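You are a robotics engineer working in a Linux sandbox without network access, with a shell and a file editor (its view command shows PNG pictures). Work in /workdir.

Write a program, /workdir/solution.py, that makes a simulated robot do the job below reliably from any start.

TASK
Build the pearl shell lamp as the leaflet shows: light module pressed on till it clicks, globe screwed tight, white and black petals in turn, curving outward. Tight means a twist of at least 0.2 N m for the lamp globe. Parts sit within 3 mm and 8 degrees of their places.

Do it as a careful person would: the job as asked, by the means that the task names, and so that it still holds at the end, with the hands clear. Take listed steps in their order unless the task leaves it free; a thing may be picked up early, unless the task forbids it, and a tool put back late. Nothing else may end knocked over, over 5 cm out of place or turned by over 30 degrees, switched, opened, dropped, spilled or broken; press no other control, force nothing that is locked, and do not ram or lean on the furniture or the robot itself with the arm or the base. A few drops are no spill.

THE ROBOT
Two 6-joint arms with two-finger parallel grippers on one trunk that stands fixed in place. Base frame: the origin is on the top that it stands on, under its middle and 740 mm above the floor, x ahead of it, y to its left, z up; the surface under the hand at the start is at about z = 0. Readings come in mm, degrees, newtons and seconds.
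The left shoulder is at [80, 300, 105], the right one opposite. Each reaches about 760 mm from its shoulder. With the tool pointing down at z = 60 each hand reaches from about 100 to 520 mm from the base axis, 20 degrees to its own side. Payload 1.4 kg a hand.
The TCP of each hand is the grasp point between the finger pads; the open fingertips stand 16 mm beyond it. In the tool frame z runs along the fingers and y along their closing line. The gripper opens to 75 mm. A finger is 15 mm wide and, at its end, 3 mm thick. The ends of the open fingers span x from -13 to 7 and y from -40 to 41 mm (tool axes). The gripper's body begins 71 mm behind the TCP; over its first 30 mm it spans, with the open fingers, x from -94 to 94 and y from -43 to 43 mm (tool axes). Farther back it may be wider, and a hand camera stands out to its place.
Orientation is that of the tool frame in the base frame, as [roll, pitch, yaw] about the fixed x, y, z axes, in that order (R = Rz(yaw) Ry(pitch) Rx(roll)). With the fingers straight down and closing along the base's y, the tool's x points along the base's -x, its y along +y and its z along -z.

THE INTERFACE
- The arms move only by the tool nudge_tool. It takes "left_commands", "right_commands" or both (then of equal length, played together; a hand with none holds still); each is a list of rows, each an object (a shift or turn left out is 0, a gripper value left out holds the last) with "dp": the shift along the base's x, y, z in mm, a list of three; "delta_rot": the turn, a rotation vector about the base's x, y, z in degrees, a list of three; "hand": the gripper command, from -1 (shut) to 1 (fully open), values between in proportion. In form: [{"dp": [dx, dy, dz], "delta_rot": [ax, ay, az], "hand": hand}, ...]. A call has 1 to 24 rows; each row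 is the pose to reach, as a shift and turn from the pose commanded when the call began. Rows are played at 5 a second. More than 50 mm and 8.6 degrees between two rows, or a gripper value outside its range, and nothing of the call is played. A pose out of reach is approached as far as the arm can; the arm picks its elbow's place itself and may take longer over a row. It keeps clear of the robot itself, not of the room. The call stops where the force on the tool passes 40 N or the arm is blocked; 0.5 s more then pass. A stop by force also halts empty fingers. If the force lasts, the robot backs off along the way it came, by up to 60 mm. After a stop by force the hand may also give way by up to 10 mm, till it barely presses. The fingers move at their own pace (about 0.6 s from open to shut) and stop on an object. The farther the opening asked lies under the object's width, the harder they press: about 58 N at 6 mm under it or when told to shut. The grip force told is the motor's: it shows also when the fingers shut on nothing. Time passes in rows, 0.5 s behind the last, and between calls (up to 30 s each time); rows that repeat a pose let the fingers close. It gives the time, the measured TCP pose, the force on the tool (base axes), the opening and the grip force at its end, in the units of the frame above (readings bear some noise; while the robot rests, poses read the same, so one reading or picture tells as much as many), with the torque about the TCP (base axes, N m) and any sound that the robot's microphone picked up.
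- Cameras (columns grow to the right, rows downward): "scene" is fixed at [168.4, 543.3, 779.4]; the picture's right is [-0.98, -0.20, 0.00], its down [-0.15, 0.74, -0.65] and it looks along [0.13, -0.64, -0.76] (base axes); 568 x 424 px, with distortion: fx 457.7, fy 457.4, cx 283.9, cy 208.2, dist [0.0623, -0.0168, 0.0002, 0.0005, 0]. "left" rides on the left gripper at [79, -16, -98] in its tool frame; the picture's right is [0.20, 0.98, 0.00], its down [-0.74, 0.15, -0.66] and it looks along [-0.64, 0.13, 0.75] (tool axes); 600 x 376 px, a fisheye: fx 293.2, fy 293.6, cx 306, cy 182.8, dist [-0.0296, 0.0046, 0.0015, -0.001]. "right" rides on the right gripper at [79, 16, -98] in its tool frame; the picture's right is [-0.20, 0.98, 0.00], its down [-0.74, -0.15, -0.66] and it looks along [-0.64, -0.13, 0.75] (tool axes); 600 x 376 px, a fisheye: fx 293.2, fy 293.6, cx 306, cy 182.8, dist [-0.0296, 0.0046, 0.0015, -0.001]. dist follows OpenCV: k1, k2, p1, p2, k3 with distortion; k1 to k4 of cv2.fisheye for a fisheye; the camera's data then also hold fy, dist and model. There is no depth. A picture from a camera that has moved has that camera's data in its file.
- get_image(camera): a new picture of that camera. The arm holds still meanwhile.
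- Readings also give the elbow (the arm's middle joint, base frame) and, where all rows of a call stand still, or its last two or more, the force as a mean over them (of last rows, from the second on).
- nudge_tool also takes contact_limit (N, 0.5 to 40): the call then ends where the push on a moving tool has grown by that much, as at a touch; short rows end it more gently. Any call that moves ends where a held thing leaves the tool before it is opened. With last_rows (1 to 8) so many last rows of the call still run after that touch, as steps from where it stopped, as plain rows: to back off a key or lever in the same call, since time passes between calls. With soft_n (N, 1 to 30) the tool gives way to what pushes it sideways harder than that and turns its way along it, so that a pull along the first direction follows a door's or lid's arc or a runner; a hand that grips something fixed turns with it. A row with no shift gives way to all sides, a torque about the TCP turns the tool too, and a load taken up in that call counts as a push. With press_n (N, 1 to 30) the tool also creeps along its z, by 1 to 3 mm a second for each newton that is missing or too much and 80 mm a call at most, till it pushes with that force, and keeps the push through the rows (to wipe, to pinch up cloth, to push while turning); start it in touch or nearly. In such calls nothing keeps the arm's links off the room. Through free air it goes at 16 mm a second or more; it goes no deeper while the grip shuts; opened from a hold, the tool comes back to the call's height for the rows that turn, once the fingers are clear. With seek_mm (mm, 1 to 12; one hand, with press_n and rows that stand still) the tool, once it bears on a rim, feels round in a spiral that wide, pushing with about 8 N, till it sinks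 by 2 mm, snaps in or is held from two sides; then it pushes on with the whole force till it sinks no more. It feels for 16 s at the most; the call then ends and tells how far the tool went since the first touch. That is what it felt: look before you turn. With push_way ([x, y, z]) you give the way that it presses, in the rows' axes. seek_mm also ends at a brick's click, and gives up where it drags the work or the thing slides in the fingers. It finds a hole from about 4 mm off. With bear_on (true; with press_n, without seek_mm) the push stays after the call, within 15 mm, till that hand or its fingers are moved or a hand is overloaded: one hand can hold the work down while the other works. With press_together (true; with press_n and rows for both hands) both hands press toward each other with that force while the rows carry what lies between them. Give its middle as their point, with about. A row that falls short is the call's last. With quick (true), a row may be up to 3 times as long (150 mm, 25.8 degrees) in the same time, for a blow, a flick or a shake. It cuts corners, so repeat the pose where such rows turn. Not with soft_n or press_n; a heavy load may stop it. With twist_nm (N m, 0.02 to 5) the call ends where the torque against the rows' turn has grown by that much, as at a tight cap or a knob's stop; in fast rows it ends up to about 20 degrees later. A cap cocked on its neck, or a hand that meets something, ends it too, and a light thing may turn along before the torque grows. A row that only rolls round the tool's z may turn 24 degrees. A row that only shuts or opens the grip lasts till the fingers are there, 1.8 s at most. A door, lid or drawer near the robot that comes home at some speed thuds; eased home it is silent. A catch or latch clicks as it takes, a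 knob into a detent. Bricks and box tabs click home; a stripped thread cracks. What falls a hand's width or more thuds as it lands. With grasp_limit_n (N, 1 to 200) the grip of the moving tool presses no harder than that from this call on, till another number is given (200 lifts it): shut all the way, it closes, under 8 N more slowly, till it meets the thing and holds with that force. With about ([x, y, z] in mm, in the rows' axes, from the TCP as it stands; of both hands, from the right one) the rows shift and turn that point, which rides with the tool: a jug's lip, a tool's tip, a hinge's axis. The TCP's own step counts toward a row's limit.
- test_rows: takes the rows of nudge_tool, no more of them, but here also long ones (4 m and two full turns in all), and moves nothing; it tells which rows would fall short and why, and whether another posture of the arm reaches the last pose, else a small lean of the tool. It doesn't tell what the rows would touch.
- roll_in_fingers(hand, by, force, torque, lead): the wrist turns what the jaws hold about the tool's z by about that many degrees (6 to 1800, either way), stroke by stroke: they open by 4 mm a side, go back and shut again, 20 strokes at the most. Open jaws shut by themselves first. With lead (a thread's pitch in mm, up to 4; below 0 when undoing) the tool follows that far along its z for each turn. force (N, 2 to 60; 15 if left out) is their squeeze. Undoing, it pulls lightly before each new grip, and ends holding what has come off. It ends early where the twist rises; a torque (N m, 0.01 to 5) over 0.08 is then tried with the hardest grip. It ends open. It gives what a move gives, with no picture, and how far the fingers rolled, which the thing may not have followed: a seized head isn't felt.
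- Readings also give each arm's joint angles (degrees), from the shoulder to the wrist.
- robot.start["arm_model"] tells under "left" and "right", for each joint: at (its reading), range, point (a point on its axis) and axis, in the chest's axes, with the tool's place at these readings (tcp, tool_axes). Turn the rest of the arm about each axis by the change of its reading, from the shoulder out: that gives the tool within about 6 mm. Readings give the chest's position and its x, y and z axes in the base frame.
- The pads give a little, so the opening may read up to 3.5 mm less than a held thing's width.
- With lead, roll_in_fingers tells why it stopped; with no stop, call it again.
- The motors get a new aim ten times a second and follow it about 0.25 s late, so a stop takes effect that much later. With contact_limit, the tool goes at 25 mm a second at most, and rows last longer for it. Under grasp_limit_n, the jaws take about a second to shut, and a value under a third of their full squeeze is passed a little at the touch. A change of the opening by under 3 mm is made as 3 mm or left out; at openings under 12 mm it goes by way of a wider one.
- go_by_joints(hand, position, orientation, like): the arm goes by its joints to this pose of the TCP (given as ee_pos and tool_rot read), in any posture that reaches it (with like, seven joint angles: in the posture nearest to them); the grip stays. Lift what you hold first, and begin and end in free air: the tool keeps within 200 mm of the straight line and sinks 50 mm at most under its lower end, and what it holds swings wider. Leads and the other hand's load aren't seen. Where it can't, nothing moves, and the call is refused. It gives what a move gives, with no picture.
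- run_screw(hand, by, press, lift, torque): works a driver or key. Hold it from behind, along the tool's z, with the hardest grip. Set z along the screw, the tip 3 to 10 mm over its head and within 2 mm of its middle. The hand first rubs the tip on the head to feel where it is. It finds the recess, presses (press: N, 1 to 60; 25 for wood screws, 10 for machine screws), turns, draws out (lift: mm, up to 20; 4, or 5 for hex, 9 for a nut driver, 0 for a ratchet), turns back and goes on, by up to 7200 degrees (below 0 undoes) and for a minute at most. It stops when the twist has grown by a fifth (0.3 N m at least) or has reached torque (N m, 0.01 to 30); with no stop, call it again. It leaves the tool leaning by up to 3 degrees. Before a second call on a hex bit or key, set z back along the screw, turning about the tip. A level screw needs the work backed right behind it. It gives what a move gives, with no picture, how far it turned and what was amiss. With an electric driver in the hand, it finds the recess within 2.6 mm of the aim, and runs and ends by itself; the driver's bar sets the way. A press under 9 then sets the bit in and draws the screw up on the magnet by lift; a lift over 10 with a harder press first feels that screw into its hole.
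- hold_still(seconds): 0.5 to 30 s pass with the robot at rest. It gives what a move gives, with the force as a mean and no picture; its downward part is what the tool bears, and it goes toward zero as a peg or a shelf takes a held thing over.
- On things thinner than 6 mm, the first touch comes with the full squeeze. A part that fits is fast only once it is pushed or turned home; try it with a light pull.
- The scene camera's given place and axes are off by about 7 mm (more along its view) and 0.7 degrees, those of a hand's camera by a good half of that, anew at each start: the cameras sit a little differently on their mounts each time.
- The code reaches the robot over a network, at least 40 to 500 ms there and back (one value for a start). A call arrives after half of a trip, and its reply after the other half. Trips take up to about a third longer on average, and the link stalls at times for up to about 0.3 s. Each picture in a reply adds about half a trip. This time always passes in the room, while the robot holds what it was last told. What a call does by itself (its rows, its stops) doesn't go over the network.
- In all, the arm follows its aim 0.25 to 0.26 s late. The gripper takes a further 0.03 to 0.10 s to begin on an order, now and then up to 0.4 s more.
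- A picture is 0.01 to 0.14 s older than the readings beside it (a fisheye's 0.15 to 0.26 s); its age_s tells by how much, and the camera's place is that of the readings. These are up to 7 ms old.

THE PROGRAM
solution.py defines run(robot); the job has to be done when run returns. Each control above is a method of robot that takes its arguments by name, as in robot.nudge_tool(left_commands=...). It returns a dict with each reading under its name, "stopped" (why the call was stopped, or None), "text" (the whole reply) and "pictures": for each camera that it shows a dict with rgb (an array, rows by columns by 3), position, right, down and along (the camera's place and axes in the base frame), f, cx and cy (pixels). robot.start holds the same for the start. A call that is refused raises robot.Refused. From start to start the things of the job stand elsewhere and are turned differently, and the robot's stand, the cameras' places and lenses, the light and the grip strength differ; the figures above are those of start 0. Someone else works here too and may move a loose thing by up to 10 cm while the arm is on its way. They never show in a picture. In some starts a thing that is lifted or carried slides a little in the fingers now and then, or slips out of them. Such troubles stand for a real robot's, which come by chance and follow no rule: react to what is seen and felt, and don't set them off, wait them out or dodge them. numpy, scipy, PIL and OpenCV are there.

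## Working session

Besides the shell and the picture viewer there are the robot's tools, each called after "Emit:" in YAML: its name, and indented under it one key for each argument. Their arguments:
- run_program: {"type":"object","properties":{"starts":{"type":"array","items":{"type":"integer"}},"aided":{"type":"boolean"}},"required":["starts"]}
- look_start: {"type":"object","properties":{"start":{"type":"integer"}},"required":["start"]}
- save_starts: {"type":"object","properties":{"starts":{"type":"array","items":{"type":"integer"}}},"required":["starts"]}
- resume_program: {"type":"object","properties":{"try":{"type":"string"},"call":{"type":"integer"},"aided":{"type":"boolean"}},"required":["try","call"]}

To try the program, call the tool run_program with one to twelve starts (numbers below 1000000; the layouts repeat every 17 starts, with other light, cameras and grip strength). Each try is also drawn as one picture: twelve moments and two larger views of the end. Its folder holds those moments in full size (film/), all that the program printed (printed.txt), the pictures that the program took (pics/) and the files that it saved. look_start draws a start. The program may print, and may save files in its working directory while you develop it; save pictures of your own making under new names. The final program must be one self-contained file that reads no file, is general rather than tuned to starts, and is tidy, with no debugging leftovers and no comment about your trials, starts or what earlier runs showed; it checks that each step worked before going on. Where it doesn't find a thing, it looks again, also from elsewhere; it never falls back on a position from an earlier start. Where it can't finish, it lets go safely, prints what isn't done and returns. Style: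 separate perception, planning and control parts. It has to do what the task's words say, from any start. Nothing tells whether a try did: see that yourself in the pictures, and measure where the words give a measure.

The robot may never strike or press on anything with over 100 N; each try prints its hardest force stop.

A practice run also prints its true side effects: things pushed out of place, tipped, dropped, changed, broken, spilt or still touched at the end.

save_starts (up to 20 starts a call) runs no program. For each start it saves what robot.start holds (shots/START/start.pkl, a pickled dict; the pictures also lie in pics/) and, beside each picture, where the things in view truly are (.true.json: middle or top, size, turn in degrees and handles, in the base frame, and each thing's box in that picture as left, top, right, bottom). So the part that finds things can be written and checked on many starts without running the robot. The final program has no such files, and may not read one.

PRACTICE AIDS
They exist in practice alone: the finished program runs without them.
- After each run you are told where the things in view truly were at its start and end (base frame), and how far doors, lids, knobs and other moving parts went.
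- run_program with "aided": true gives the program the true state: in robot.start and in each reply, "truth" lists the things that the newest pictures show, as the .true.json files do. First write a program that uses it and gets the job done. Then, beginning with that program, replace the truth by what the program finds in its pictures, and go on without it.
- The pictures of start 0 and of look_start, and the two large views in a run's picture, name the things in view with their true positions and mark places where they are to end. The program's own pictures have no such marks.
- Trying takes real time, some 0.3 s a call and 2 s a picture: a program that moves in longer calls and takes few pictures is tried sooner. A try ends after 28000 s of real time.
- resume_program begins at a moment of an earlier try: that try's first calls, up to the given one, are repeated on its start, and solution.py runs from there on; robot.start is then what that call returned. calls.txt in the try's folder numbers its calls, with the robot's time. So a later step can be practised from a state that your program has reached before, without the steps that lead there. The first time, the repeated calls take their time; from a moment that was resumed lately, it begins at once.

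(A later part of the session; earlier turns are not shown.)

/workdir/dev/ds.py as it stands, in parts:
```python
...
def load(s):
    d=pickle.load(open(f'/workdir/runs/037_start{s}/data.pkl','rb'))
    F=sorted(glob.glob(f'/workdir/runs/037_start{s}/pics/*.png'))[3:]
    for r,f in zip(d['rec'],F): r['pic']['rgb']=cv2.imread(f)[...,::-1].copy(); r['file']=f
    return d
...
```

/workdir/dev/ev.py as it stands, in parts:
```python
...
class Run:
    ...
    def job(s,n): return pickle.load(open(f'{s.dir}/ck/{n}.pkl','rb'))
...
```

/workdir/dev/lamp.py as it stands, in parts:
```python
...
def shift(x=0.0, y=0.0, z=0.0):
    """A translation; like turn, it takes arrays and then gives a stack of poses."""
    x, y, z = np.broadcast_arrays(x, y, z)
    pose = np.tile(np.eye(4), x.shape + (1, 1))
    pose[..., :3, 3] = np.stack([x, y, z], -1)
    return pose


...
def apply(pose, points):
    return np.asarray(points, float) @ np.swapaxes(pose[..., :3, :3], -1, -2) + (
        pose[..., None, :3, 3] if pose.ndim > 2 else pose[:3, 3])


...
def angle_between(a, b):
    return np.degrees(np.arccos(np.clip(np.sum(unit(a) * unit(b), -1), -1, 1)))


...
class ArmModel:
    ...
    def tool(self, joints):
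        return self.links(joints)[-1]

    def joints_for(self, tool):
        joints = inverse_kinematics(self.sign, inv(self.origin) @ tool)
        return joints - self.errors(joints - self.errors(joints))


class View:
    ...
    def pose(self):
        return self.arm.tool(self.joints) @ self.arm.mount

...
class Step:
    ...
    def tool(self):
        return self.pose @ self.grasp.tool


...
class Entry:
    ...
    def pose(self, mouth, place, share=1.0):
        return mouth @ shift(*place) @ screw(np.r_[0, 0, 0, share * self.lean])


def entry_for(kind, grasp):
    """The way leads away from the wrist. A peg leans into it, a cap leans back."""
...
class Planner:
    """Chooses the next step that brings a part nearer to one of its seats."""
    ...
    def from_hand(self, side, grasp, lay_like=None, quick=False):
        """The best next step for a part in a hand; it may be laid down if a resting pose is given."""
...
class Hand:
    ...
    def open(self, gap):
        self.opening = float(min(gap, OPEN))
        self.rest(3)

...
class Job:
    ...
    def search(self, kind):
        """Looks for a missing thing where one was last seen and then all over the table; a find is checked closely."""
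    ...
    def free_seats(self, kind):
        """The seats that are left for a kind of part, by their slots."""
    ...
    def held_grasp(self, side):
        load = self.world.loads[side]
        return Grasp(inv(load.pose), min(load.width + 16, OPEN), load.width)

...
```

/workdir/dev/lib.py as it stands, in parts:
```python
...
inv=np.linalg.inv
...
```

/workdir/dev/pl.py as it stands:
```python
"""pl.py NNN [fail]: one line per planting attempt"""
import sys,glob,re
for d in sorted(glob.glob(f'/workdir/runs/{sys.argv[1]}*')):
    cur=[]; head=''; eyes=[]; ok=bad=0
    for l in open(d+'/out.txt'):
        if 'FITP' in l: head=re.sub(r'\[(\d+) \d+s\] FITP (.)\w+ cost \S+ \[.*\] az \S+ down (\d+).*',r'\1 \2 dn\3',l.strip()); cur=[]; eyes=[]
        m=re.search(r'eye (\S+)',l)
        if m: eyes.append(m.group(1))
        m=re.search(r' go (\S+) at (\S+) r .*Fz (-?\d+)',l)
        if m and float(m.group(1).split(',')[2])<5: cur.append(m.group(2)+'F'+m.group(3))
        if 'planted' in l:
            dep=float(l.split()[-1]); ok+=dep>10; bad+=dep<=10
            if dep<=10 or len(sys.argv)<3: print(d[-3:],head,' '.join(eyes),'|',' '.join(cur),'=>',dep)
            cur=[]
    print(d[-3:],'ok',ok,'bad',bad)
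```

Emit:
run_program:
  starts: [178,176,182,175,179,184,180,195]
  aided: true

```text
start 178: the program ran to its end; ended at 665 s after 429 calls; force stops 0; side effects: petal black3 is still touched; picture: runs/054_start178/film.png
truly, at the start (base frame, mm): lamp base middle [390.0, 248.0, 31.0], turned 105.0 degrees; lamp battery middle [147.0, 341.0, 20.0], turned 97.0 degrees; white shell petal middle [182.0, 490.0, 10.0], turned -16.0 degrees; white shell petal middle [352.0, 467.0, 16.0], turned -73.0 degrees; white shell petal middle [326.0, 391.0, 10.0], turned -93.0 degrees; black shell petal middle [480.0, -91.0, 10.0], turned -46.0 degrees; black shell petal middle [453.0, 40.0, 10.0], turned 47.0 degrees; black shell petal middle [255.0, -27.0, 10.0], turned -33.0 degrees; light module middle [77.0, 84.0, 12.0], turned 75.0 degrees; lamp globe middle [191.0, 158.0, 29.0], turned -133.0 degrees; leaflet middle [616.0, 333.0, 133.0], turned -89.0 degrees; polished half shell middle [610.0, -300.0, 6.0], turned -20.0 degrees; polished half shell middle [670.0, -150.0, 6.0], turned -90.0 degrees
truly, at the end (base frame, mm): lamp base middle [390.0, 248.0, 31.0], turned 104.0 degrees; lamp battery middle [147.0, 341.0, 20.0], turned 97.0 degrees; white shell petal middle [408.0, 175.0, 74.0], turned -166.0 degrees; white shell petal middle [318.0, 269.0, 74.0], turned 74.0 degrees; white shell petal middle [444.0, 301.0, 74.0], turned -46.0 degrees; black shell petal middle [480.0, -91.0, 10.0], turned -46.0 degrees; black shell petal middle [453.0, 40.0, 10.0], turned 47.0 degrees; black shell petal middle [255.0, -26.0, 52.0], turned -33.0 degrees; light module middle [77.0, 84.0, 12.0], turned 75.0 degrees; lamp globe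 middle [191.0, 158.0, 29.0], turned -133.0 degrees; polished half shell middle [670.0, -150.0, 6.0], turned -90.0 degrees
2 troubles; [429 665s] stopped by harness | [429 665s] END cpu 72

start 176: the program ran to its end; ended at 683 s after 450 calls; force stops 0; side effects: none; picture: runs/054_start176/film.png
truly, at the start (base frame, mm): lamp base middle [417.0, 17.0, 31.0], turned -11.0 degrees; lamp battery middle [496.0, 235.0, 20.0], turned -177.0 degrees; white shell petal middle [272.0, 51.0, 10.0], turned 145.0 degrees; white shell petal middle [280.0, 396.0, 10.0], turned 78.0 degrees; white shell petal middle [115.0, -17.0, 10.0], turned -120.0 degrees; black shell petal middle [351.0, -267.0, 16.0], turned 96.0 degrees; black shell petal middle [313.0, -446.0, 10.0], turned 14.0 degrees; black shell petal middle [296.0, -278.0, 10.0], turned -48.0 degrees; light module middle [72.0, -132.0, 12.0], turned 130.0 degrees; lamp globe middle [231.0, -76.0, 29.0], turned 98.0 degrees; leaflet middle [650.0, 80.0, 133.0], turned -95.0 degrees; polished half shell middle [670.0, -450.0, 6.0], turned -90.0 degrees; polished half shell middle [610.0, -600.0, 6.0], turned -20.0 degrees
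truly, at the end (base frame, mm): lamp base middle [417.0, 17.0, 31.0], turned -11.0 degrees; lamp battery middle [496.0, 235.0, 20.0], turned -177.0 degrees; white shell petal middle [367.0, -40.0, 74.0], turned 139.0 degrees; white shell petal middle [491.0, 2.0, 74.0], turned -101.0 degrees; white shell petal middle [393.0, 88.0, 74.0], turned 19.0 degrees; black shell petal middle [467.0, 74.0, 74.0], turned -41.0 degrees; black shell petal middle [343.0, 31.0, 74.0], turned 79.0 degrees; black shell petal middle [296.0, -278.0, 10.0], turned -48.0 degrees; light module middle [72.0, -132.0, 12.0], turned 130.0 degrees; lamp globe middle [231.0, -76.0, 29.0], turned 98.0 degrees; leaflet middle [650.0, 80.0, 133.0], turned -95.0 degrees
0 troubles; [450 683s] stopped by harness | [450 683s] END cpu 57

start 182: the program ran to its end; ended at 672 s after 449 calls; force stops 0; side effects: none; picture: runs/054_start182/film.png
truly, at the start (base frame, mm): lamp base middle [356.0, -13.0, 31.0], turned -98.0 degrees; lamp battery middle [102.0, -37.0, 20.0], turned -146.0 degrees; white shell petal middle [173.0, 154.0, 10.0], turned -19.0 degrees; white shell petal middle [310.0, 109.0, 10.0], turned 108.0 degrees; white shell petal middle [250.0, 195.0, 10.0], turned -109.0 degrees; black shell petal middle [185.0, 1.0, 10.0], turned -147.0 degrees; black shell petal middle [253.0, -302.0, 10.0], turned 46.0 degrees; black shell petal middle [285.0, -196.0, 10.0], turned 85.0 degrees; light module middle [470.0, -200.0, 12.0], turned -144.0 degrees; lamp globe middle [179.0, -152.0, 29.0], turned -74.0 degrees; leaflet middle [602.0, 113.0, 133.0], turned -94.0 degrees; polished half shell middle [670.0, -400.0, 6.0], turned -90.0 degrees; polished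 half shell middle [610.0, -550.0, 6.0], turned -20.0 degrees
truly, at the end (base frame, mm): lamp base middle [356.0, -13.0, 31.0], turned -98.0 degrees; lamp battery middle [102.0, -37.0, 20.0], turned -146.0 degrees; white shell petal middle [366.0, 61.0, 74.0], turned -8.0 degrees; white shell petal middle [415.0, -60.0, 74.0], turned -128.0 degrees; white shell petal middle [286.0, -41.0, 74.0], turned 112.0 degrees; black shell petal middle [346.0, -88.0, 74.0], turned 172.0 degrees; black shell petal middle [253.0, -302.0, 10.0], turned 46.0 degrees; black shell petal middle [285.0, -196.0, 10.0], turned 85.0 degrees; light module middle [470.0, -200.0, 12.0], turned -144.0 degrees; lamp globe middle [179.0, -152.0, 29.0], turned -74.0 degrees; leaflet middle [602.0, 113.0, 133.0], turned -94.0 degrees
2 troubles; [449 672s] stopped by harness | [449 672s] END cpu 69

start 175: the program ran to its end; ended at 638 s after 363 calls; force stops 0; side effects: none; picture: runs/054_start175/film.png
truly, at the start (base frame, mm): lamp base middle [395.0, 28.0, 31.0], turned 164.0 degrees; lamp battery middle [205.0, -175.0, 20.0], turned 8.0 degrees; white shell petal middle [110.0, 117.0, 10.0], turned 10.0 degrees; white shell petal middle [449.0, 348.0, 10.0], turned 13.0 degrees; white shell petal middle [267.0, 262.0, 10.0], turned -133.0 degrees; black shell petal middle [115.0, -77.0, 10.0], turned -102.0 degrees; black shell petal middle [216.0, -21.0, 10.0], turned -32.0 degrees; black shell petal middle [494.0, -252.0, 10.0], turned 79.0 degrees; light module middle [139.0, 56.0, 12.0], turned 95.0 degrees; lamp globe middle [318.0, -346.0, 29.0], turned -73.0 degrees; polished half shell middle [670.0, -350.0, 6.0], turned -90.0 degrees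; leaflet middle [664.0, 128.0, 133.0], turned -90.0 degrees; polished half shell middle [610.0, -500.0, 6.0], turned -20.0 degrees
truly, at the end (base frame, mm): lamp base middle [395.0, 28.0, 31.0], turned 164.0 degrees; lamp battery middle [205.0, -175.0, 20.0], turned 8.0 degrees; white shell petal middle [110.0, 117.0, 10.0], turned 10.0 degrees; white shell petal middle [449.0, 348.0, 10.0], turned 13.0 degrees; white shell petal middle [267.0, 262.0, 10.0], turned -133.0 degrees; black shell petal middle [413.0, -45.0, 74.0], turned -166.0 degrees; black shell petal middle [449.0, 80.0, 74.0], turned -46.0 degrees; black shell petal middle [323.0, 49.0, 74.0], turned 74.0 degrees; light module middle [139.0, 56.0, 12.0], turned 95.0 degrees; lamp globe middle [318.0, -346.0, 29.0], turned -73.0 degrees
2 troubles; The lamp is built. | [363 637s] END cpu 53

start 179: the program ran to its end; ended at 616 s after 415 calls; force stops 0; side effects: none; picture: runs/054_start179/film.png
truly, at the start (base frame, mm): lamp base middle [379.0, 136.0, 31.0], turned 166.0 degrees; lamp battery middle [180.0, -17.0, 20.0], turned -173.0 degrees; white shell petal middle [297.0, 377.0, 10.0], turned -23.0 degrees; white shell petal middle [405.0, 559.0, 10.0], turned 109.0 degrees; white shell petal middle [164.0, 97.0, 10.0], turned 79.0 degrees; black shell petal middle [298.0, -55.0, 2.0], turned 157.0 degrees; black shell petal middle [366.0, -303.0, 10.0], turned -91.0 degrees; black shell petal middle [473.0, -88.0, 10.0], turned -4.0 degrees; light module middle [466.0, 316.0, 12.0], turned -121.0 degrees; lamp globe middle [238.0, -136.0, 29.0], turned 158.0 degrees; leaflet middle [636.0, 368.0, 133.0], turned -83.0 degrees; polished half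 shell middle [610.0, -400.0, 6.0], turned -20.0 degrees; polished half shell middle [670.0, -250.0, 6.0], turned -90.0 degrees
truly, at the end (base frame, mm): lamp base middle [421.0, 168.0, 31.0], turned 167.0 degrees; white shell petal middle [297.0, 377.0, 10.0], turned -23.0 degrees; white shell petal middle [405.0, 559.0, 10.0], turned 109.0 degrees; white shell petal middle [164.0, 97.0, 10.0], turned 79.0 degrees; black shell petal middle [471.0, 223.0, 74.0], turned -43.0 degrees; black shell petal middle [347.0, 184.0, 74.0], turned 77.0 degrees; black shell petal middle [443.0, 96.0, 74.0], turned -163.0 degrees; light module middle [466.0, 316.0, 12.0], turned -121.0 degrees
3 troubles; The lamp is built. | [415 616s] END cpu 55

start 184: the program ran to its end; ended at 720 s after 437 calls; force stops 0; side effects: petal white1 is still touched; picture: runs/054_start184/film.png
truly, at the start (base frame, mm): lamp base middle [377.0, -178.0, 31.0], turned 82.0 degrees; lamp battery middle [212.0, 132.0, 20.0], turned 53.0 degrees; white shell petal middle [219.0, -105.0, 10.0], turned 29.0 degrees; white shell petal middle [133.0, -64.0, 10.0], turned -13.0 degrees; white shell petal middle [422.0, 20.0, 10.0], turned 174.0 degrees; black shell petal middle [309.0, -513.0, 10.0], turned 29.0 degrees; black shell petal middle [417.0, -481.0, 10.0], turned 151.0 degrees; black shell petal middle [202.0, -332.0, 10.0], turned -76.0 degrees; light module middle [249.0, 45.0, 12.0], turned 29.0 degrees; lamp globe middle [185.0, -214.0, 29.0], turned 43.0 degrees; leaflet middle [618.0, 63.0, 133.0], turned -83.0 degrees; polished half shell middle [670.0, -550.0, 6.0], turned -90.0 degrees
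truly, at the end (base frame, mm): lamp base middle [377.0, -178.0, 31.0], turned 82.0 degrees; white shell petal middle [357.0, -234.0, 109.0], turned 175.0 degrees; white shell petal middle [447.0, -150.0, 74.0], turned -68.0 degrees; white shell petal middle [422.0, 20.0, 10.0], turned 174.0 degrees; black shell petal middle [309.0, -513.0, 10.0], turned 29.0 degrees; black shell petal middle [417.0, -481.0, 10.0], turned 151.0 degrees; black shell petal middle [202.0, -332.0, 10.0], turned -76.0 degrees; light module middle [249.0, 45.0, 12.0], turned 29.0 degrees; lamp globe middle [185.0, -214.0, 29.0], turned 43.0 degrees; leaflet middle [618.0, 63.0, 133.0], turned -83.0 degrees
5 troubles; [437 720s] stopped by harness | [437 720s] END cpu 56

start 180: the program ran to its end; ended at 892 s after 499 calls; force stops 0; side effects: none; picture: runs/054_start180/film.png
truly, at the start (base frame, mm): lamp base middle [328.0, -203.0, 31.0], turned -44.0 degrees; lamp battery middle [257.0, 53.0, 20.0], turned -17.0 degrees; white shell petal middle [159.0, -10.0, 10.0], turned 96.0 degrees; white shell petal middle [466.0, 45.0, 10.0], turned -125.0 degrees; white shell petal middle [126.0, -189.0, 10.0], turned 172.0 degrees; black shell petal middle [247.0, -626.0, 10.0], turned -33.0 degrees; black shell petal middle [485.0, -548.0, 10.0], turned 172.0 degrees; black shell petal middle [285.0, -497.0, 10.0], turned 157.0 degrees; light module middle [425.0, -379.0, 12.0], turned -98.0 degrees; lamp globe middle [124.0, -497.0, 29.0], turned -174.0 degrees; leaflet middle [632.0, -185.0, 133.0], turned -90.0 degrees
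truly, at the end (base frame, mm): lamp base middle [329.0, -203.0, 31.0], turned -44.0 degrees; lamp battery middle [257.0, 53.0, 20.0], turned -17.0 degrees; white shell petal middle [401.0, -182.0, 74.0], turned -74.0 degrees; white shell petal middle [310.0, -276.0, 74.0], turned 166.0 degrees; white shell petal middle [274.0, -151.0, 74.0], turned 46.0 degrees; black shell petal middle [247.0, -626.0, 10.0], turned -33.0 degrees; black shell petal middle [485.0, -548.0, 10.0], turned 172.0 degrees; black shell petal middle [346.0, -130.0, 74.0], turned -14.0 degrees; light module middle [425.0, -379.0, 12.0], turned -98.0 degrees; lamp globe middle [124.0, -497.0, 29.0], turned -174.0 degrees; leaflet middle [632.0, -185.0, 133.0], turned -90.0 degrees
3 troubles; [499 891s] stopped by harness | [499 891s] END cpu 64

start 195: the program ran to its end; ended at 535 s after 377 calls; force stops 0; side effects: none; picture: runs/054_start195/film.png
truly, at the start (base frame, mm): lamp base middle [390.0, 248.0, 31.0], turned 105.0 degrees; lamp battery middle [147.0, 341.0, 20.0], turned 97.0 degrees; white shell petal middle [182.0, 490.0, 10.0], turned -16.0 degrees; white shell petal middle [352.0, 467.0, 16.0], turned -73.0 degrees; white shell petal middle [326.0, 391.0, 10.0], turned -93.0 degrees; black shell petal middle [480.0, -91.0, 10.0], turned -46.0 degrees; black shell petal middle [453.0, 40.0, 10.0], turned 47.0 degrees; black shell petal middle [255.0, -27.0, 10.0], turned -33.0 degrees; light module middle [77.0, 84.0, 12.0], turned 75.0 degrees; lamp globe middle [191.0, 158.0, 29.0], turned -133.0 degrees; leaflet middle [616.0, 333.0, 133.0], turned -89.0 degrees; polished half shell middle [610.0, -300.0, 6.0], turned -20.0 degrees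; polished half shell middle [670.0, -150.0, 6.0], turned -90.0 degrees
truly, at the end (base frame, mm): lamp base middle [390.0, 248.0, 31.0], turned 105.0 degrees; lamp battery middle [147.0, 341.0, 20.0], turned 97.0 degrees; white shell petal middle [182.0, 490.0, 10.0], turned -16.0 degrees; white shell petal middle [352.0, 467.0, 16.0], turned -73.0 degrees; white shell petal middle [326.0, 391.0, 10.0], turned -93.0 degrees; black shell petal middle [371.0, 321.0, 74.0], turned 15.0 degrees; black shell petal middle [463.0, 228.0, 74.0], turned -105.0 degrees; black shell petal middle [337.0, 196.0, 74.0], turned 135.0 degrees; light module middle [77.0, 84.0, 12.0], turned 75.0 degrees; lamp globe middle [191.0, 158.0, 29.0], turned -133.0 degrees
2 troubles; The lamp is built. | [377 535s] END cpu 51
```

```bash
cd /workdir; python3 dev/pl.py 054 | grep ' ok '; python3 dev/pl.py 054 fail | grep -v ' ok ' | cut -c1-260; grep -h "Trying\|BUG" runs/054*/out.txt | sort | uniq -c
```

```text
175 ok 3 bad 2
176 ok 5 bad 1
178 ok 3 bad 3
179 ok 3 bad 2
180 ok 4 bad 1
182 ok 4 bad 2
184 ok 1 bad 5
195 ok 3 bad 2
175 236 l dn24 116/25/256 43/29/191 | -0.7,12.3,2.5F12 -0.4,4.2,2.6F13 -1.3,0.9,2.3F12 -0.7,2.3,2.7F12 -2.1,0.8,2.5F10 -1.4,4.9,3.7F12 => 0.0
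175 236 l dn24 116/25/256 43/29/191 | -1.7,11.8,3.7F10 -1.5,2.1,2.1F7 -1.7,2.6,2.2F12 -0.5,4.5,1.9F10 -1.6,0.9,2.0F12 -1.9,2.2,1.9F10 => 0.0
176 221 r dn62 132/25/190 66/33/255 | 6.6,8.9,2.3F8 5.3,0.8,0.5F-2 5.4,1.1,-0.7F-1 2.7,0.6,-0.7F1 -0.6,0.4,0.9F3 -3.6,0.5,1.4F10 -1.7,0.1,-0.2F4 => 0.2
178 69 r dn76 -133/46/283 -125/27/235 | 4.7,13.9,2.2F4 2.5,4.4,3.0F6 4.5,0.4,0.5F8 4.1,0.9,-0.1F4 0.3,0.8,-1.2F1 -1.5,1.7,-4.2F8 1.2,-1.3,-8.4F1 0.8,-0.9,-9.0F4 => 9.0
178 302 l dn25 70/24/201 44/28/226 | 2.8,13.1,1.4F11 1.8,1.1,-0.6F2 1.8,1.4,-2.5F8 1.1,1.5,-2.9F13 0.3,0.8,-2.7F17 => 2.7
178 302 l dn25 70/24/201 44/28/226 | 2.6,11.3,0.1F4 3.1,0.3,1.5F12 3.2,2.8,1.1F6 3.8,-1.4,1.2F9 2.8,0.8,1.1F6 2.8,-0.8,0.8F6 3.3,-0.7,0.5F8 2.6,-0.4,0.6F9 0.9,-1.0,0.3F7 -2.7,-1.5,0.2F7 -4.2,-0.9,0.2F9 -4.1,-0.9,-1.8F11 -4.1,-1.4,-2.4F16 => 2.4
179 173 l dn49 13/26/330 -38/25/252 | 4.3,8.4,3.1F8 4.5,-0.6,0.6F7 4.4,0.3,0.5F2 1.6,0.6,0.1F7 -1.9,0.5,-0.3F2 -2.3,0.4,0.3F-1 -5.1,2.4,2.9F8 -3.5,4.2,2.4F4 => -2.4
179 173 l dn49 13/26/330 -38/25/252 | 2.6,9.6,3.6F8 4.9,-0.9,1.4F8 3.8,0.1,1.1F9 4.9,0.7,1.7F6 4.5,-1.7,1.0F8 5.1,-0.7,1.6F10 => 0.0
180 412 l dn62 -134/30/294 134/34/294 | -3.5,13.9,3.0F8 -4.7,3.2,1.7F11 -5.0,2.5,1.1F8 -4.3,2.3,0.8F5 -4.6,1.2,0.1F6 -2.4,1.8,-1.3F4 -0.6,1.2,-3.9F3 -2.1,-1.5,-7.7F-0 -2.0,-1.4,-8.3F4 => 8.3
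182 174 l dn37 91/41/283 117/26/295 | -4.8,11.9,1.9F8 -5.6,4.1,2.6F11 -5.2,2.5,2.2F10 -5.2,3.3,2.0F10 -5.0,1.1,0.4F10 -4.3,1.2,-0.0F9 -2.5,1.8,-0.9F10 -0.7,2.0,-1.8F12 0.5,2.1,-2.3F13 1.5,2.6,-2.8F11 5.7,1.0,-1.0F16 => 1.0
182 174 l dn37 91/41/283 117/26/295 | -6.0,12.4,1.3F9 -6.7,3.6,1.8F9 -6.6,1.3,0.4F8 -6.0,1.6,-0.1F10 -2.7,2.2,-1.6F9 -1.7,2.2,-1.9F11 1.5,2.3,-2.8F8 5.2,1.0,-1.3F11 => 1.3
184 140 l dn62 -133/26/242 131/23/308 | -4.7,10.1,3.2F4 -4.6,0.8,0.1F4 -4.1,1.4,-0.4F-0 0.2,1.4,-1.8F-1 2.8,0.9,1.2F9 5.9,1.7,1.7F-1 6.7,1.6,0.5F5 => -0.5
184 294 r dn24 -126/22/276 -85/28/227 | 1.7,10.6,3.6F11 2.0,1.8,2.2F12 2.3,1.7,1.9F12 0.7,0.8,2.7F11 0.0,3.2,2.8F10 0.0,2.7,2.8F11 => 0.0
184 294 r dn24 -126/22/276 -85/28/227 | 0.2,11.8,3.6F15 0.1,1.6,2.4F10 0.7,0.9,2.8F12 0.5,2.6,2.6F10 1.1,0.6,2.9F15 0.7,0.1,3.0F14 => 0.0
184 363 r dn23 -129/24/247 -89/25/212 | 0.3,11.5,2.3F11 0.8,2.1,2.8F12 0.2,-0.3,1.4F3 0.2,1.4,2.2F10 0.4,-0.4,1.2F6 0.1,3.4,0.6F13 0.3,2.1,2.4F12 -0.2,1.8,0.8F8 => -0.8
184 363 r dn23 -129/24/247 -89/25/212 | -0.1,13.0,2.6F13 -0.8,1.6,2.5F8 0.3,-1.0,1.7F7 0.4,1.3,2.0F11 -0.1,1.7,3.2F11 -0.5,2.8,3.4F14 => 0.0
195 67 l dn25 43/26/220 -21/27/193 | -1.1,12.0,3.9F12 -2.0,2.7,2.7F11 -1.5,1.7,2.7F10 -0.0,-0.8,2.6F12 0.6,0.9,3.3F10 1.1,0.9,3.5F14 => 0.0
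195 67 l dn25 43/26/220 -21/27/193 | 0.1,12.2,4.1F11 -0.5,2.3,2.2F15 0.4,1.6,2.2F14 -0.8,0.4,2.3F14 0.9,4.5,2.7F13 -1.6,2.5,2.2F12 => 0.0
      3 Trying again: the black petal has not gone in well.
      1 Trying again: the lamp has moved.
      4 Trying again: the left arm can't reach its goal.
      1 Trying again: the left hand has missed the white petal.
      1 Trying again: the right arm stopped: out of reach, approached as far as the arm can: row 1 (row 1: the arm would meet the other arm.
      1 Trying again: the right arm stopped: out of reach, approached as far as the arm can: row 2 (row 2: the arm would meet the other arm.
      2 Trying again: the right arm stopped: out of reach, approached as far as the arm can: row 4 (row 4: the arm would meet the robot's body.
      1 Trying again: the right arm stopped: stopped in row 7 (right hand): the held thing left the tool; the commanded pose is now the measured one.
      1 Trying again: the white petal can't be seen over its slot.
      4 Trying again: the white petal has not gone in well.
```

```bash
cd /workdir; cat dev/o.sh; dev/o.sh 054_start195 67 26 150; dev/o.sh 054_start184 294 26 150
```

```text
#!/bin/bash
# o.sh run [from-call] [n lines] [width]
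grep -v "^   \[" /workdir/runs/$1*/out.txt | sed -E "s/\{'name': 'lamp globe', 'centre': (\[[^]]*\]).*'yaw': ([-0-9.]*).*/\1 \2/; s/ sd \[[^]]*\]//; s/; the commanded pose is now the measured one//; s/truth \[[^]]*\] //" | awk -v f=${2:-0} '/^\[[0-9]+ /{n=substr($1,2)+0} n>=f' | cut -c1-${4:-260} | awk '{k=substr($0,index($0,"]")+1); if(k!=p1 && k!=p2) print; p2=p1; p1=k}' | head -${3:-60}
[67 125s] FITP left cost 1.6 [349.4 206.8 25.9] az -136 down 25.1
[71 136s]   lamp True slots 2 seen 0.62 m 0.86 tilt 0 err [ 1.4 1.6 -0.4] dtilt 1.0
[75 142s]  m95  eye 43/26/220 s0.77  at -1.2,2.1,20.0 r 10,8,0 st -0.4,0.1,-0.1 Fz -2 err [1.9 0.1 1.1] dtilt -0.1
[77 144s]  m97    at -2.7,0.3,11.4 r 20,15,-0 st -0.6,-0.2,0.2 Fz -2 
[81 150s]   lamp True slots 3 seen 0.56 m 0.76 tilt 0 err [2.8 0.2 0.7] dtilt 1.0
[81 150s]  m87  eye -21/27/193 s0.83  at -2.1,-0.5,11.4 r 20,16,-0 st 0.6,-0.8,0.1 Fz -2 err [0.8 0.3 1.2] dtilt 0.6
[83 151s]  m96   go -3.0,11.0,6.6 at -4.0,10.3,7.2 r 20,15,0 st 0.4,0.2,-0.4 Fz 2 
[85 153s]  m91   go -3.0,11.0,-0.4 at -1.1,12.0,3.9 r 20,15,0 st 0.1,-0.4,1.2 Fz 12 
[86 154s]   raise -1.0
[88 156s]  m90   go -3.0,1.2,6.6 at -3.0,2.6,6.0 r 20,15,0 st -0.1,-0.1,0.5 Fz -3 
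[90 158s]  m92   go -3.0,0.7,-0.4 at -2.0,2.7,2.7 r 20,15,0 st -0.5,0.0,0.5 Fz 11 
[92 159s]  m87   go -3.0,0.2,6.6 at -4.3,2.1,6.7 r 20,15,0 st -0.1,-0.1,0.4 Fz -3 
[94 161s]  m90   go -3.0,-0.3,-0.4 at -1.5,1.7,2.7 r 20,15,0 st -1.2,0.2,0.3 Fz 10 
[96 162s]  m91   go -3.0,-0.6,6.6 at -2.6,-0.1,6.1 r 20,15,0 st -0.7,0.2,-0.1 Fz -2 
[98 164s]  m89   go -3.0,-1.1,-0.4 at -0.0,-0.8,2.6 r 20,15,0 st -0.2,-0.2,0.7 Fz 12 
[100 166s]  m92   go -3.0,1.6,6.6 at -0.9,-0.8,7.0 r 20,15,-0 st 1.0,-0.3,0.3 Fz -2 
[102 167s]  m93   go -3.0,1.6,6.6 at -1.7,0.8,7.4 r 20,15,-0 st 0.5,-0.2,0.3 Fz -1 
[104 169s]  m96   go -3.0,1.1,-0.4 at 0.6,0.9,3.3 r 20,15,0 st -0.7,0.1,0.3 Fz 10 
[106 171s]  m90   go -3.0,0.6,6.6 at -1.2,0.1,7.4 r 20,15,0 st -0.2,0.1,0.1 Fz -4 
[108 173s]  m93   go -3.0,0.1,-0.4 at 1.1,0.9,3.5 r 20,15,0 st -0.4,-0.5,1.3 Fz 14 
[108 173s]   planted 0.
[111 176s]  m91   go -3.0,11.0,6.6 at -2.7,10.4,8.0 r 20,15,0 st 0.2,0.2,-0.2 Fz 1 
[113 178s]  m97   go -3.0,11.0,-0.4 at 0.1,12.2,4.1 r 20,15,0 st 0.1,-0.4,0.9 Fz 11 
[114 179s]   raise -1.2
[116 180s]  m93   go -3.0,1.2,6.6 at -5.2,1.1,8.3 r 20,15,0 st -0.6,0.1,0.3 Fz 0 
[118 182s]  m96   go -3.0,1.2,6.6 at -5.2,1.0,8.5 r 20,15,0 st -0.2,0.0,0.2 Fz -1 
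[294 524s] FITP right cost 2.2 [ 369.3 -239.5 25.9] az -98 down 24.
[299 539s]   lamp True slots 4 seen 0.50 m 0.95 tilt 0 err [ 4.7 -1.8 1.6] dtilt 0.7
[302 544s]  m88  eye -126/22/276 s0.80  at -4.3,3.9,28.7 r 10,9,1 st -1.9,2.2,6.4 Fz -2 err [ 3.6 -4.8 -0.4] dtilt 2.5
[304 546s]  m79    at 1.2,-2.6,10.3 r 20,15,0 st 3.5,-2.9,-0.0 Fz 2 
[309 555s]   lamp True slots 1 seen 0.45 m 0.77 tilt 0 err [ 5.5 -3.9 -0.4] dtilt 0.1
[309 555s]  m75  eye -85/28/227 s0.78  at -0.1,-1.8,10.6 r 19,14,-1 st -1.3,0.7,0.2 Fz 0 err [ 1.8 -2.6 1.7] dtilt 0.9
[311 557s]  m60 h8  go -3.0,11.0,6.6 at -2.0,10.1,7.3 r 20,15,-0 st 0.3,-0.7,-0.1 Fz 1 
[313 560s]  m69 h8  go -3.0,11.0,-0.4 at 1.7,10.6,3.6 r 19,14,-0 st 0.1,-0.4,1.3 Fz 11 
[314 561s]   raise -0.8
[316 563s]  m66 h8  go -3.0,1.2,6.6 at -1.0,1.5,7.7 r 20,14,-0 st 0.1,0.1,0.2 Fz -2 
[318 566s]  m81   go -3.0,0.7,-0.4 at 2.0,1.8,2.2 r 20,14,-0 st 0.2,-0.4,0.5 Fz 12 
[320 568s]  m82 h8  go -3.0,0.2,6.6 at -1.5,0.6,5.0 r 20,14,-1 st 0.9,-0.2,-0.6 Fz -3 
[322 570s]  m70   go -3.0,-0.3,-0.4 at 2.3,1.7,1.9 r 20,13,-1 st 0.2,0.1,0.6 Fz 12 
[324 572s]  m74   go -3.0,-0.6,6.6 at -2.8,0.8,5.6 r 20,14,-1 st 0.4,0.3,-0.0 Fz -3 
[326 575s]  m84   go -3.0,-1.1,-0.4 at 0.7,0.8,2.7 r 20,14,-0 st 0.3,-0.3,1.0 Fz 11 
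[328 577s]  m79   go -3.0,3.2,6.6 at -3.1,2.7,5.3 r 21,14,-0 st 0.6,-0.7,-0.1 Fz -3 
[330 580s]  m77   go -3.0,2.7,-0.4 at 0.0,3.2,2.8 r 20,14,-0 st 0.2,-0.2,1.3 Fz 10 
[332 582s]  m79   go -3.0,0.6,6.6 at -3.1,1.9,5.8 r 20,15,-0 st 0.0,0.6,0.4 Fz -3 
[334 584s]  m77   go -3.0,0.1,-0.4 at 0.0,2.7,2.8 r 20,14,-0 st 0.2,-0.1,1.1 Fz 11 
[334 584s]   planted 0.
[337 588s]  m59 h8  go -3.0,11.0,6.6 at -2.9,11.2,6.0 r 20,15,-0 st -0.0,-0.3,0.1 Fz 2 
[339 591s]  m64 h8  go -3.0,11.0,-0.4 at 0.2,11.8,3.6 r 20,14,-0 st -0.0,-0.2,2.0 Fz 15 
[340 593s]   raise -0.8
[342 594s]  m78   go -3.0,1.2,6.6 at -2.6,1.4,5.6 r 20,15,0 st -0.1,-0.1,0.5 Fz -0 
[344 597s]  m80   go -3.0,0.7,-0.4 at 0.1,1.6,2.4 r 20,14,-0 st -0.1,0.3,0.6 Fz 10 
[346 599s]  m74   go -3.0,0.2,6.6 at -2.7,-0.2,5.9 r 20,14,-0 st 0.3,-0.0,0.0 Fz -3 
```

```bash
cd /workdir; dev/o.sh 054_start182 196 9 130; echo; dev/o.sh 054_start182 222 8 130; echo;  dev/o.sh 054_start178 316 8 130; echo; dev/o.sh 054_start178 345 9 130; echo; dev/o.sh 054_start184 156 24 170
```

```text
[197 323s]  m73   go -3.0,0.2,6.6 at -3.4,1.4,6.5 r 20,15,-0 st -0.1,0.6,0.6 Fz -3 
[199 325s]  m71 h8  go -3.0,-0.3,-0.4 at -5.2,2.5,2.2 r 21,15,-0 st 0.0,0.1,0.6 Fz 10 
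[201 326s]  m69 h8  go -3.0,2.0,6.6 at -3.6,2.6,5.2 r 20,15,-0 st 0.0,-0.5,-0.3 Fz -4 
[203 328s]  m69 h8  go -3.0,1.5,-0.4 at -5.2,3.3,2.0 r 20,15,-0 st 0.2,-0.2,0.6 Fz 10 
[205 330s]  m72   go -3.0,-0.6,6.6 at -3.3,0.5,6.4 r 20,15,-0 st -0.0,0.5,0.5 Fz -4 
[207 332s]  m76   go -3.0,-1.1,-0.4 at -5.0,1.1,0.4 r 20,16,-0 st 0.0,0.1,0.5 Fz 10 
[209 335s]  m78   go -4.0,0.6,-1.6 at -4.3,1.2,-0.0 r 7,13,0 st 0.5,-0.5,-0.7 Fz 9 
[212 337s]  m76   go 0.2,1.2,-2.0 at -2.5,1.8,-0.9 r 7,14,0 st 0.7,-0.8,-1.1 Fz 10 
[215 340s]  m79   go 2.0,1.8,-2.9 at -0.7,2.0,-1.8 r 7,14,-0 st 0.0,-0.2,-0.5 Fz 12 

[223 349s]  m72   go 0.9,1.6,-7.8 at 5.7,1.0,-1.0 r 0,-0,-0 st -1.8,0.2,-1.3 Fz 16 
[223 349s]   planted 1.
[226 352s]  m70   go -3.0,11.0,6.6 at -9.0,12.2,8.3 r 20,19,-2 st -5.8,0.9,2.3 Fz -4 
[228 354s]  m71 h8  go -3.0,11.0,6.6 at -4.9,11.7,5.1 r 20,16,-0 st -0.8,0.1,-0.5 Fz 2 
[230 356s]  m68 h8  go -3.0,11.0,-0.4 at -6.0,12.4,1.3 r 20,16,-0 st -0.0,0.1,0.1 Fz 9 
[231 357s]   raise 1.0
[233 358s]  m73   go -3.0,1.2,6.6 at -4.8,2.5,5.5 r 20,16,-0 st -0.3,-0.0,0.1 Fz -4 
[235 360s]  m72   go -3.0,0.7,-0.4 at -6.7,3.6,1.8 r 20,16,-0 st -0.2,0.1,0.2 Fz 9 

[317 532s]  m84   go 3.0,11.0,6.6 at 3.4,10.8,6.3 r 20,-15,-1 st 0.2,0.4,-0.4 Fz 2 
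[319 534s]  m83   go 3.0,11.0,-0.4 at 2.8,13.1,1.4 r 20,-15,-0 st 0.1,0.2,-0.0 Fz 11 
[320 535s]   raise 1.0
[322 537s]  m88   go 3.0,1.2,6.6 at 1.6,6.4,3.8 r 21,-15,-1 st -0.2,0.4,-0.6 Fz -3 
[324 538s]  m82   go 3.0,1.2,6.6 at 2.3,2.9,5.5 r 20,-15,-0 st -0.1,0.1,-0.4 Fz -2 
[326 540s]  m79   go 3.0,0.7,-0.4 at 1.8,1.1,-0.6 r 20,-15,-0 st -0.0,0.0,-0.2 Fz 2 
[328 543s]  m82   go 0.8,0.6,-2.6 at 1.8,1.4,-2.5 r 8,-14,0 st -0.2,0.4,-1.3 Fz 8 
[331 546s]  m83   go -2.7,1.4,-4.5 at 1.1,1.5,-2.9 r 8,-14,0 st 0.0,0.6,-0.9 Fz 13 

[345 562s]  m80   go 3.0,2.2,6.6 at 3.0,2.8,5.7 r 20,-15,0 st -0.1,0.2,-0.5 Fz -3 
[347 563s]  m84   go 3.0,1.7,-0.4 at 3.2,2.8,1.1 r 20,-15,-0 st 0.9,0.1,0.7 Fz 6 
[349 565s]  m76   go 3.0,-0.2,6.6 at 3.7,-1.2,6.3 r 20,-15,-0 st 0.4,0.1,0.2 Fz -3 
[351 567s]  m81   go 3.0,-0.7,-0.4 at 3.8,-1.4,1.2 r 20,-15,-0 st 1.0,0.4,0.6 Fz 9 
[353 568s]  m78   go 3.0,1.8,6.6 at 3.6,0.7,8.4 r 19,-15,0 st 0.7,0.4,-0.1 Fz -3 
[355 571s]  m82   go 3.0,1.3,-0.4 at 2.8,0.8,1.1 r 20,-15,0 st 0.3,-0.1,0.6 Fz 6 
[357 572s]  m73   go 3.0,0.2,6.6 at 3.0,-0.3,5.0 r 20,-15,-0 st -0.0,-0.0,-0.1 Fz -2 
[359 574s]  m80   go 3.0,-0.3,-0.4 at 2.8,-0.8,0.8 r 20,-15,-0 st 0.5,0.1,0.4 Fz 6 
[361 577s]  m83   go 1.8,-1.3,-1.2 at 3.3,-0.7,0.5 r 7,-14,1 st 0.4,0.2,0.3 Fz 8 

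[158 310s]   lamp True slots 5 seen 0.77 m 0.87 tilt 0 err [ 0.5 -0.2 1. ] dtilt 0.9
[158 310s]  m65 h8 eye 131/23/308 s0.63  at 0.7,-3.0,11.8 r 19,14,0 st 2.7,-2.3,0.9 Fz -0 err [ 3.1 -0.4 1.8] dtilt 0.8
[160 313s]  m63 h8  go -3.0,11.0,6.6 at -2.4,11.7,7.4 r 20,15,-0 st 0.7,-0.2,0.4 Fz -5 
[162 316s]  m61 h8  go -3.0,11.0,-0.4 at -4.7,10.1,3.2 r 19,15,-0 st 0.2,0.1,1.2 Fz 4 
[163 317s]   raise -0.5
[165 319s]  m62 h8  go -3.0,1.2,6.6 at -4.1,1.7,3.1 r 20,15,-0 st -0.9,0.6,-0.7 Fz 3 
[167 321s]  m68 h8  go -3.0,1.2,6.6 at -2.9,1.8,4.0 r 20,15,-0 st 0.0,0.1,0.1 Fz -4 
[169 323s]  m63 h8  go -3.0,0.7,-0.4 at -4.6,0.8,0.1 r 20,15,-0 st 0.4,-0.1,0.6 Fz 4 
[171 327s]  m70 h8  go -3.6,0.3,-1.9 at -4.1,1.4,-0.4 r 8,13,0 st 1.2,-0.7,0.9 Fz -0 
[174 330s]  m71   go 0.4,1.4,-2.4 at 0.2,1.4,-1.8 r 7,13,-0 st 0.5,-0.4,-0.2 Fz -1 
[177 334s]  m72   go 4.0,1.4,-3.8 at 2.8,0.9,1.2 r 7,13,-0 st 0.2,-0.0,0.2 Fz 9 
[180 338s]  m76   go 5.3,0.9,-0.8 at 5.9,1.7,1.7 r 7,13,-0 st -0.2,0.3,0.2 Fz -1 
[182 342s]  m76   go 3.6,1.0,-3.3 at 6.7,1.6,0.5 r -0,-1,-0 st 1.1,-0.5,0.2 Fz 5 
[182 342s]   planted -0.5
[185 346s]  m76   go -3.0,11.0,6.6 at -1.1,10.0,9.9 r 20,15,-0 st 1.2,-0.6,0.1 Fz -4 
[187 348s]  m66 h8  go -3.0,11.0,6.6 at -3.2,9.9,4.1 r 20,15,-0 st 0.9,-0.8,-0.5 Fz 2 
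[189 351s]  m65 h8  go -3.0,11.0,-0.4 at -3.8,9.8,1.9 r 20,15,-0 st 0.4,-0.2,0.7 Fz 7 
[190 352s]   raise 0.5
[192 354s]  m64 h8  go -3.0,1.2,6.6 at -4.2,2.5,5.0 r 20,15,-0 st -0.6,0.7,-0.2 Fz 2 
[194 357s]  m62 h8  go -3.0,0.7,-0.4 at -6.4,2.8,2.0 r 20,15,-0 st -0.8,1.2,0.3 Fz 9 
[196 359s]  m76   go -3.0,0.2,6.6 at -2.4,1.1,10.1 r 20,14,-0 st -0.5,0.8,0.3 Fz 1 
[198 361s]  m74   go -3.0,0.2,6.6 at -4.1,1.6,6.9 r 20,15,-0 st -0.0,0.5,0.2 Fz -4 
[200 364s]  m62 h8  go -3.0,-0.3,-0.4 at -5.2,0.3,-0.3 r 20,15,-0 st 0.0,0.4,0.7 Fz 6 
[202 367s]  m68 h8  go -4.2,-0.2,-2.3 at -3.7,1.3,-0.9 r 8,13,-0 st 1.3,-0.7,0.7 Fz 1 
```

```bash
cd /workdir/dev; export OMP_NUM_THREADS=1 OPENBLAS_NUM_THREADS=1; cat > wp.py <<'EOF'
from ev import *
import re
for run in ('054_start184','054_start178','054_start182','054_start176','054_start195','054_start179'):
  R=Run(run)
  for l in open(R.dir+'/out.txt'):
    if 'FITP' not in l: continue
    n=int(l[1:].split()[0])
    try: j=R.job(n)
    except Exception: continue
    W=j.world; side=[s for s,x in W.loads.items() if x][0]; load=W.loads[side]
    seats=[(seat,LAY_COST/2*(slot!=j.slot)) for slot,seat in j.free_seats(load.kind).items()]
    step=Planner(W,load.kind,seats).from_hand(side,j.held_grasp(side),j.rested)
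    entry=entry_for(load.kind,step.grasp); mouth=step.pose@shift(z=14)
    arm=W.arms[side]; o=''
    for share in (1,np.array([.35,.87,0])):
      q=arm.joints_for(entry.pose(mouth,entry.landing,share)@step.grasp.tool)
      tools=arm.tool(q+np.r_[np.zeros((1,6)),.01*np.eye(6)]); P=apply(inv(mouth)@tools,[apply(inv(tools[0]),mouth[:3,3])])[:,0]
      J=(P[1:]-P[0])/np.radians(.01)*[entry.way,1,1]; C=J.T@(J/STIFFNESS[:,None])/1000
      o+=' | xx %.2f yy %.2f zz %.2f xz %5.2f yz %5.2f'%(C[0,0],C[1,1],C[2,2],C[0,2],C[1,2])
    print(run[-3:],n,'dn%.0f'%angle_between(step.tool[:3,2],-UP),o)
EOF
python3 wp.py
```

```text
184 68 dn61  | xx 4.39 yy 5.37 zz 2.20 xz  2.19 yz  0.62 | xx 3.80 yy 5.51 zz 2.16 xz  1.93 yz -0.11
184 104 dn61  | xx 4.44 yy 5.41 zz 2.10 xz  2.10 yz  0.52 | xx nan yy nan zz nan xz   nan yz   nan
184 140 dn63  | xx 4.30 yy 5.39 zz 2.20 xz  2.18 yz  0.54 | xx 3.68 yy 5.49 zz 2.18 xz  1.88 yz -0.18
184 206 dn62  | xx 4.35 yy 5.37 zz 2.20 xz  2.19 yz  0.58 | xx 3.74 yy 5.50 zz 2.17 xz  1.91 yz -0.15
184 294 dn24  | xx 5.82 yy 4.94 zz 0.56 xz -0.90 yz -0.20 | xx 5.92 yy 4.47 zz 0.75 xz -0.71 yz -1.04
184 363 dn23  | xx 5.73 yy 5.02 zz 0.63 xz -1.12 yz -0.17 | xx 5.93 yy 4.54 zz 0.79 xz -0.97 yz -1.00
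178 69 dn76  | xx 2.43 yy 5.64 zz 2.37 xz  1.65 yz -0.62 | xx 2.61 yy 5.43 zz 2.98 xz  1.96 yz -1.48
178 188 dn50  | xx 4.81 yy 5.93 zz 0.80 xz  1.08 yz  0.63 | xx 4.39 yy 5.96 zz 0.86 xz  0.94 yz -0.61
178 302 dn25  | xx 4.62 yy 6.24 zz 0.43 xz -0.39 yz -0.48 | xx 4.66 yy 5.83 zz 0.92 xz -0.27 yz -1.82
178 380 dn24  | xx 4.63 yy 6.26 zz 0.41 xz -0.38 yz -0.34 | xx 4.67 yy 5.90 zz 0.84 xz -0.26 yz -1.70
182 67 dn25  | xx 4.86 yy 5.95 zz 0.57 xz -0.54 yz -0.48 | xx 5.07 yy 5.40 zz 1.00 xz -0.56 yz -1.68
182 108 dn24  | xx 4.83 yy 6.00 zz 0.57 xz -0.61 yz -0.41 | xx 5.04 yy 5.50 zz 0.98 xz -0.63 yz -1.64
182 174 dn37  | xx 5.73 yy 5.35 zz 0.64 xz  0.26 yz -0.29 | xx 5.87 yy 4.74 zz 1.00 xz  0.61 yz -1.27
182 255 dn43  | xx 5.56 yy 5.39 zz 0.74 xz  0.78 yz -0.45 | xx 5.69 yy 4.74 zz 1.18 xz  1.12 yz -1.37
182 333 dn37  | xx 5.80 yy 5.11 zz 0.62 xz  0.14 yz  0.08 | xx 5.37 yy 5.17 zz 0.81 xz  0.15 yz -0.93
182 415 dn28  | xx 5.21 yy 5.17 zz 0.52 xz  0.23 yz -0.17 | xx 5.32 yy 4.59 zz 0.79 xz  0.25 yz -1.12
176 70 dn29  | xx 4.77 yy 6.24 zz 0.88 xz -0.97 yz -0.41 | xx 4.85 yy 6.02 zz 1.29 xz -0.83 yz -1.79
176 143 dn25  | xx 5.04 yy 5.73 zz 0.71 xz -0.69 yz -0.49 | xx 5.32 yy 5.11 zz 1.11 xz -0.73 yz -1.58
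176 221 dn62  | xx 3.97 yy 5.97 zz 1.68 xz  1.68 yz  0.89 | xx 3.45 yy 5.95 zz 1.61 xz  1.45 yz -0.26
176 309 dn25  | xx 4.92 yy 5.87 zz 0.71 xz -0.70 yz -0.54 | xx 5.16 yy 5.31 zz 1.16 xz -0.73 yz -1.70
176 402 dn49  | xx 5.40 yy 5.05 zz 1.09 xz  1.46 yz  0.25 | xx 4.89 yy 5.14 zz 1.23 xz  1.38 yz -0.56
195 67 dn25  | xx 5.69 yy 5.07 zz 0.52 xz -0.80 yz -0.33 | xx 5.89 yy 4.45 zz 0.77 xz -0.68 yz -1.17
195 141 dn27  | xx 5.71 yy 4.99 zz 0.55 xz -0.86 yz -0.46 | xx 5.84 yy 4.34 zz 0.83 xz -0.69 yz -1.26
195 246 dn29  | xx 5.85 yy 4.81 zz 0.56 xz -0.80 yz -0.14 | xx 5.73 yy 4.49 zz 0.78 xz -0.58 yz -1.11
195 333 dn77  | xx 2.90 yy 5.14 zz 3.35 xz  2.44 yz  0.83 | xx 2.44 yy 5.24 zz 3.16 xz  2.12 yz  0.33
179 69 dn25  | xx 5.54 yy 5.29 zz 0.56 xz -0.70 yz -0.35 | xx 5.81 yy 4.61 zz 0.84 xz -0.65 yz -1.26
179 87 dn24  | xx 4.79 yy 6.20 zz 0.49 xz -0.13 yz -0.31 | xx 4.81 yy 5.89 zz 0.92 xz  0.12 yz -1.68
179 173 dn49  | xx 4.98 yy 6.02 zz 0.92 xz  1.03 yz  0.59 | xx 4.53 yy 6.05 zz 0.99 xz  0.89 yz -0.66
179 277 dn63  | xx 3.79 yy 5.97 zz 1.49 xz  1.70 yz  0.93 | xx 3.28 yy 5.98 zz 1.42 xz  1.48 yz -0.23
179 355 dn49  | xx 5.21 yy 5.53 zz 0.95 xz  1.23 yz  0.53 | xx 4.61 yy 5.71 zz 1.01 xz  1.05 yz -0.55
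179 374 dn48  | xx 5.23 yy 5.53 zz 0.93 xz  1.19 yz  0.50 | xx 4.63 yy 5.70 zz 1.00 xz  1.02 yz -0.58
```

```bash
cd /workdir/dev; cat > rz.py <<'EOF'
import sys,glob,re,numpy as np
rows=[]
for d in sorted(sum([glob.glob(f'/workdir/runs/{a}*') for a in sys.argv[1:]],[])):
    for l in open(d+'/out.txt'):
        if 'FITP' in l: rs=[]; eyes=[]; deep=None; n=l.split()[0]
        m=re.search(r'eye (\S+)',l)
        if m: eyes.append([float(v) for v in m.group(1).split('/')])
        m=re.search(r'raise (\S+)',l)
        if m: rs.append(float(m.group(1))); deep=None
        m=re.search(r' go (\S+) at (\S+) r .*Fz (-?\d+)',l)
        if m:
            p=np.array([float(v) for v in m.group(2).split(',')])
            if p[2]<-7 and deep is None: deep=p
        if 'planted' in l and float(l.split()[-1])>10 and deep is not None:
            az,el,_=np.radians(eyes[-1]); u=np.array([-np.sin(az),np.cos(az)]); w=np.array([u[1],-u[0]])
            rows.append((sum(rs)/np.tan(el),deep[:2]@u,deep[:2]@w,abs((eyes[0][0]-eyes[-1][0]+180)%360-180),*deep[:2],sum(rs)))
A=np.array(rows); print(len(A),'rms shift, along, across',np.sqrt((A[:,:3]**2).mean(0)).round(2),'mean',A.mean(0).round(2))
print('regress',np.polyfit(A[:,0],A[:,1],1).round(2),'resid',np.std(A[:,1]-np.polyval(np.polyfit(A[:,0],A[:,1],1),A[:,0])).round(2))
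for lo,hi in((0,30),(30,60),(60,180)):
    B=A[(A[:,3]>=lo)&(A[:,3]<hi)]; print(lo,len(B),np.sqrt((B[:,:3]**2).mean(0)).round(2),np.polyfit(B[:,0],B[:,1],1).round(2))
EOF
python3 rz.py 052 054; python3 rz.py 054
```

```text
55 rms shift, along, across [1.59 2.66 1.05] mean [-7.000e-02 -1.190e+00  1.600e-01  5.938e+01  3.000e-02  1.100e+00
 -5.000e-02]
regress [ 0.55 -1.15] resid 2.21
0 9 [1.46 2.96 1.16] [-0.71 -1.47]
30 21 [1.91 2.57 1.04] [ 0.58 -1.09]
60 25 [1.31 2.62 1.01] [ 1.29 -0.51]
26 rms shift, along, across [1.54 3.2  1.11] mean [-0.21 -1.47  0.28 67.23 -0.14  1.46 -0.12]
regress [ 0.63 -1.34] resid 2.68
0 3 [2.13 4.63 1.66] [-2.6   1.69]
30 8 [1.33 2.71 1.05] [ 1.3  -0.48]
60 15 [1.5  3.09 1.  ] [ 1.4  -0.58]
```

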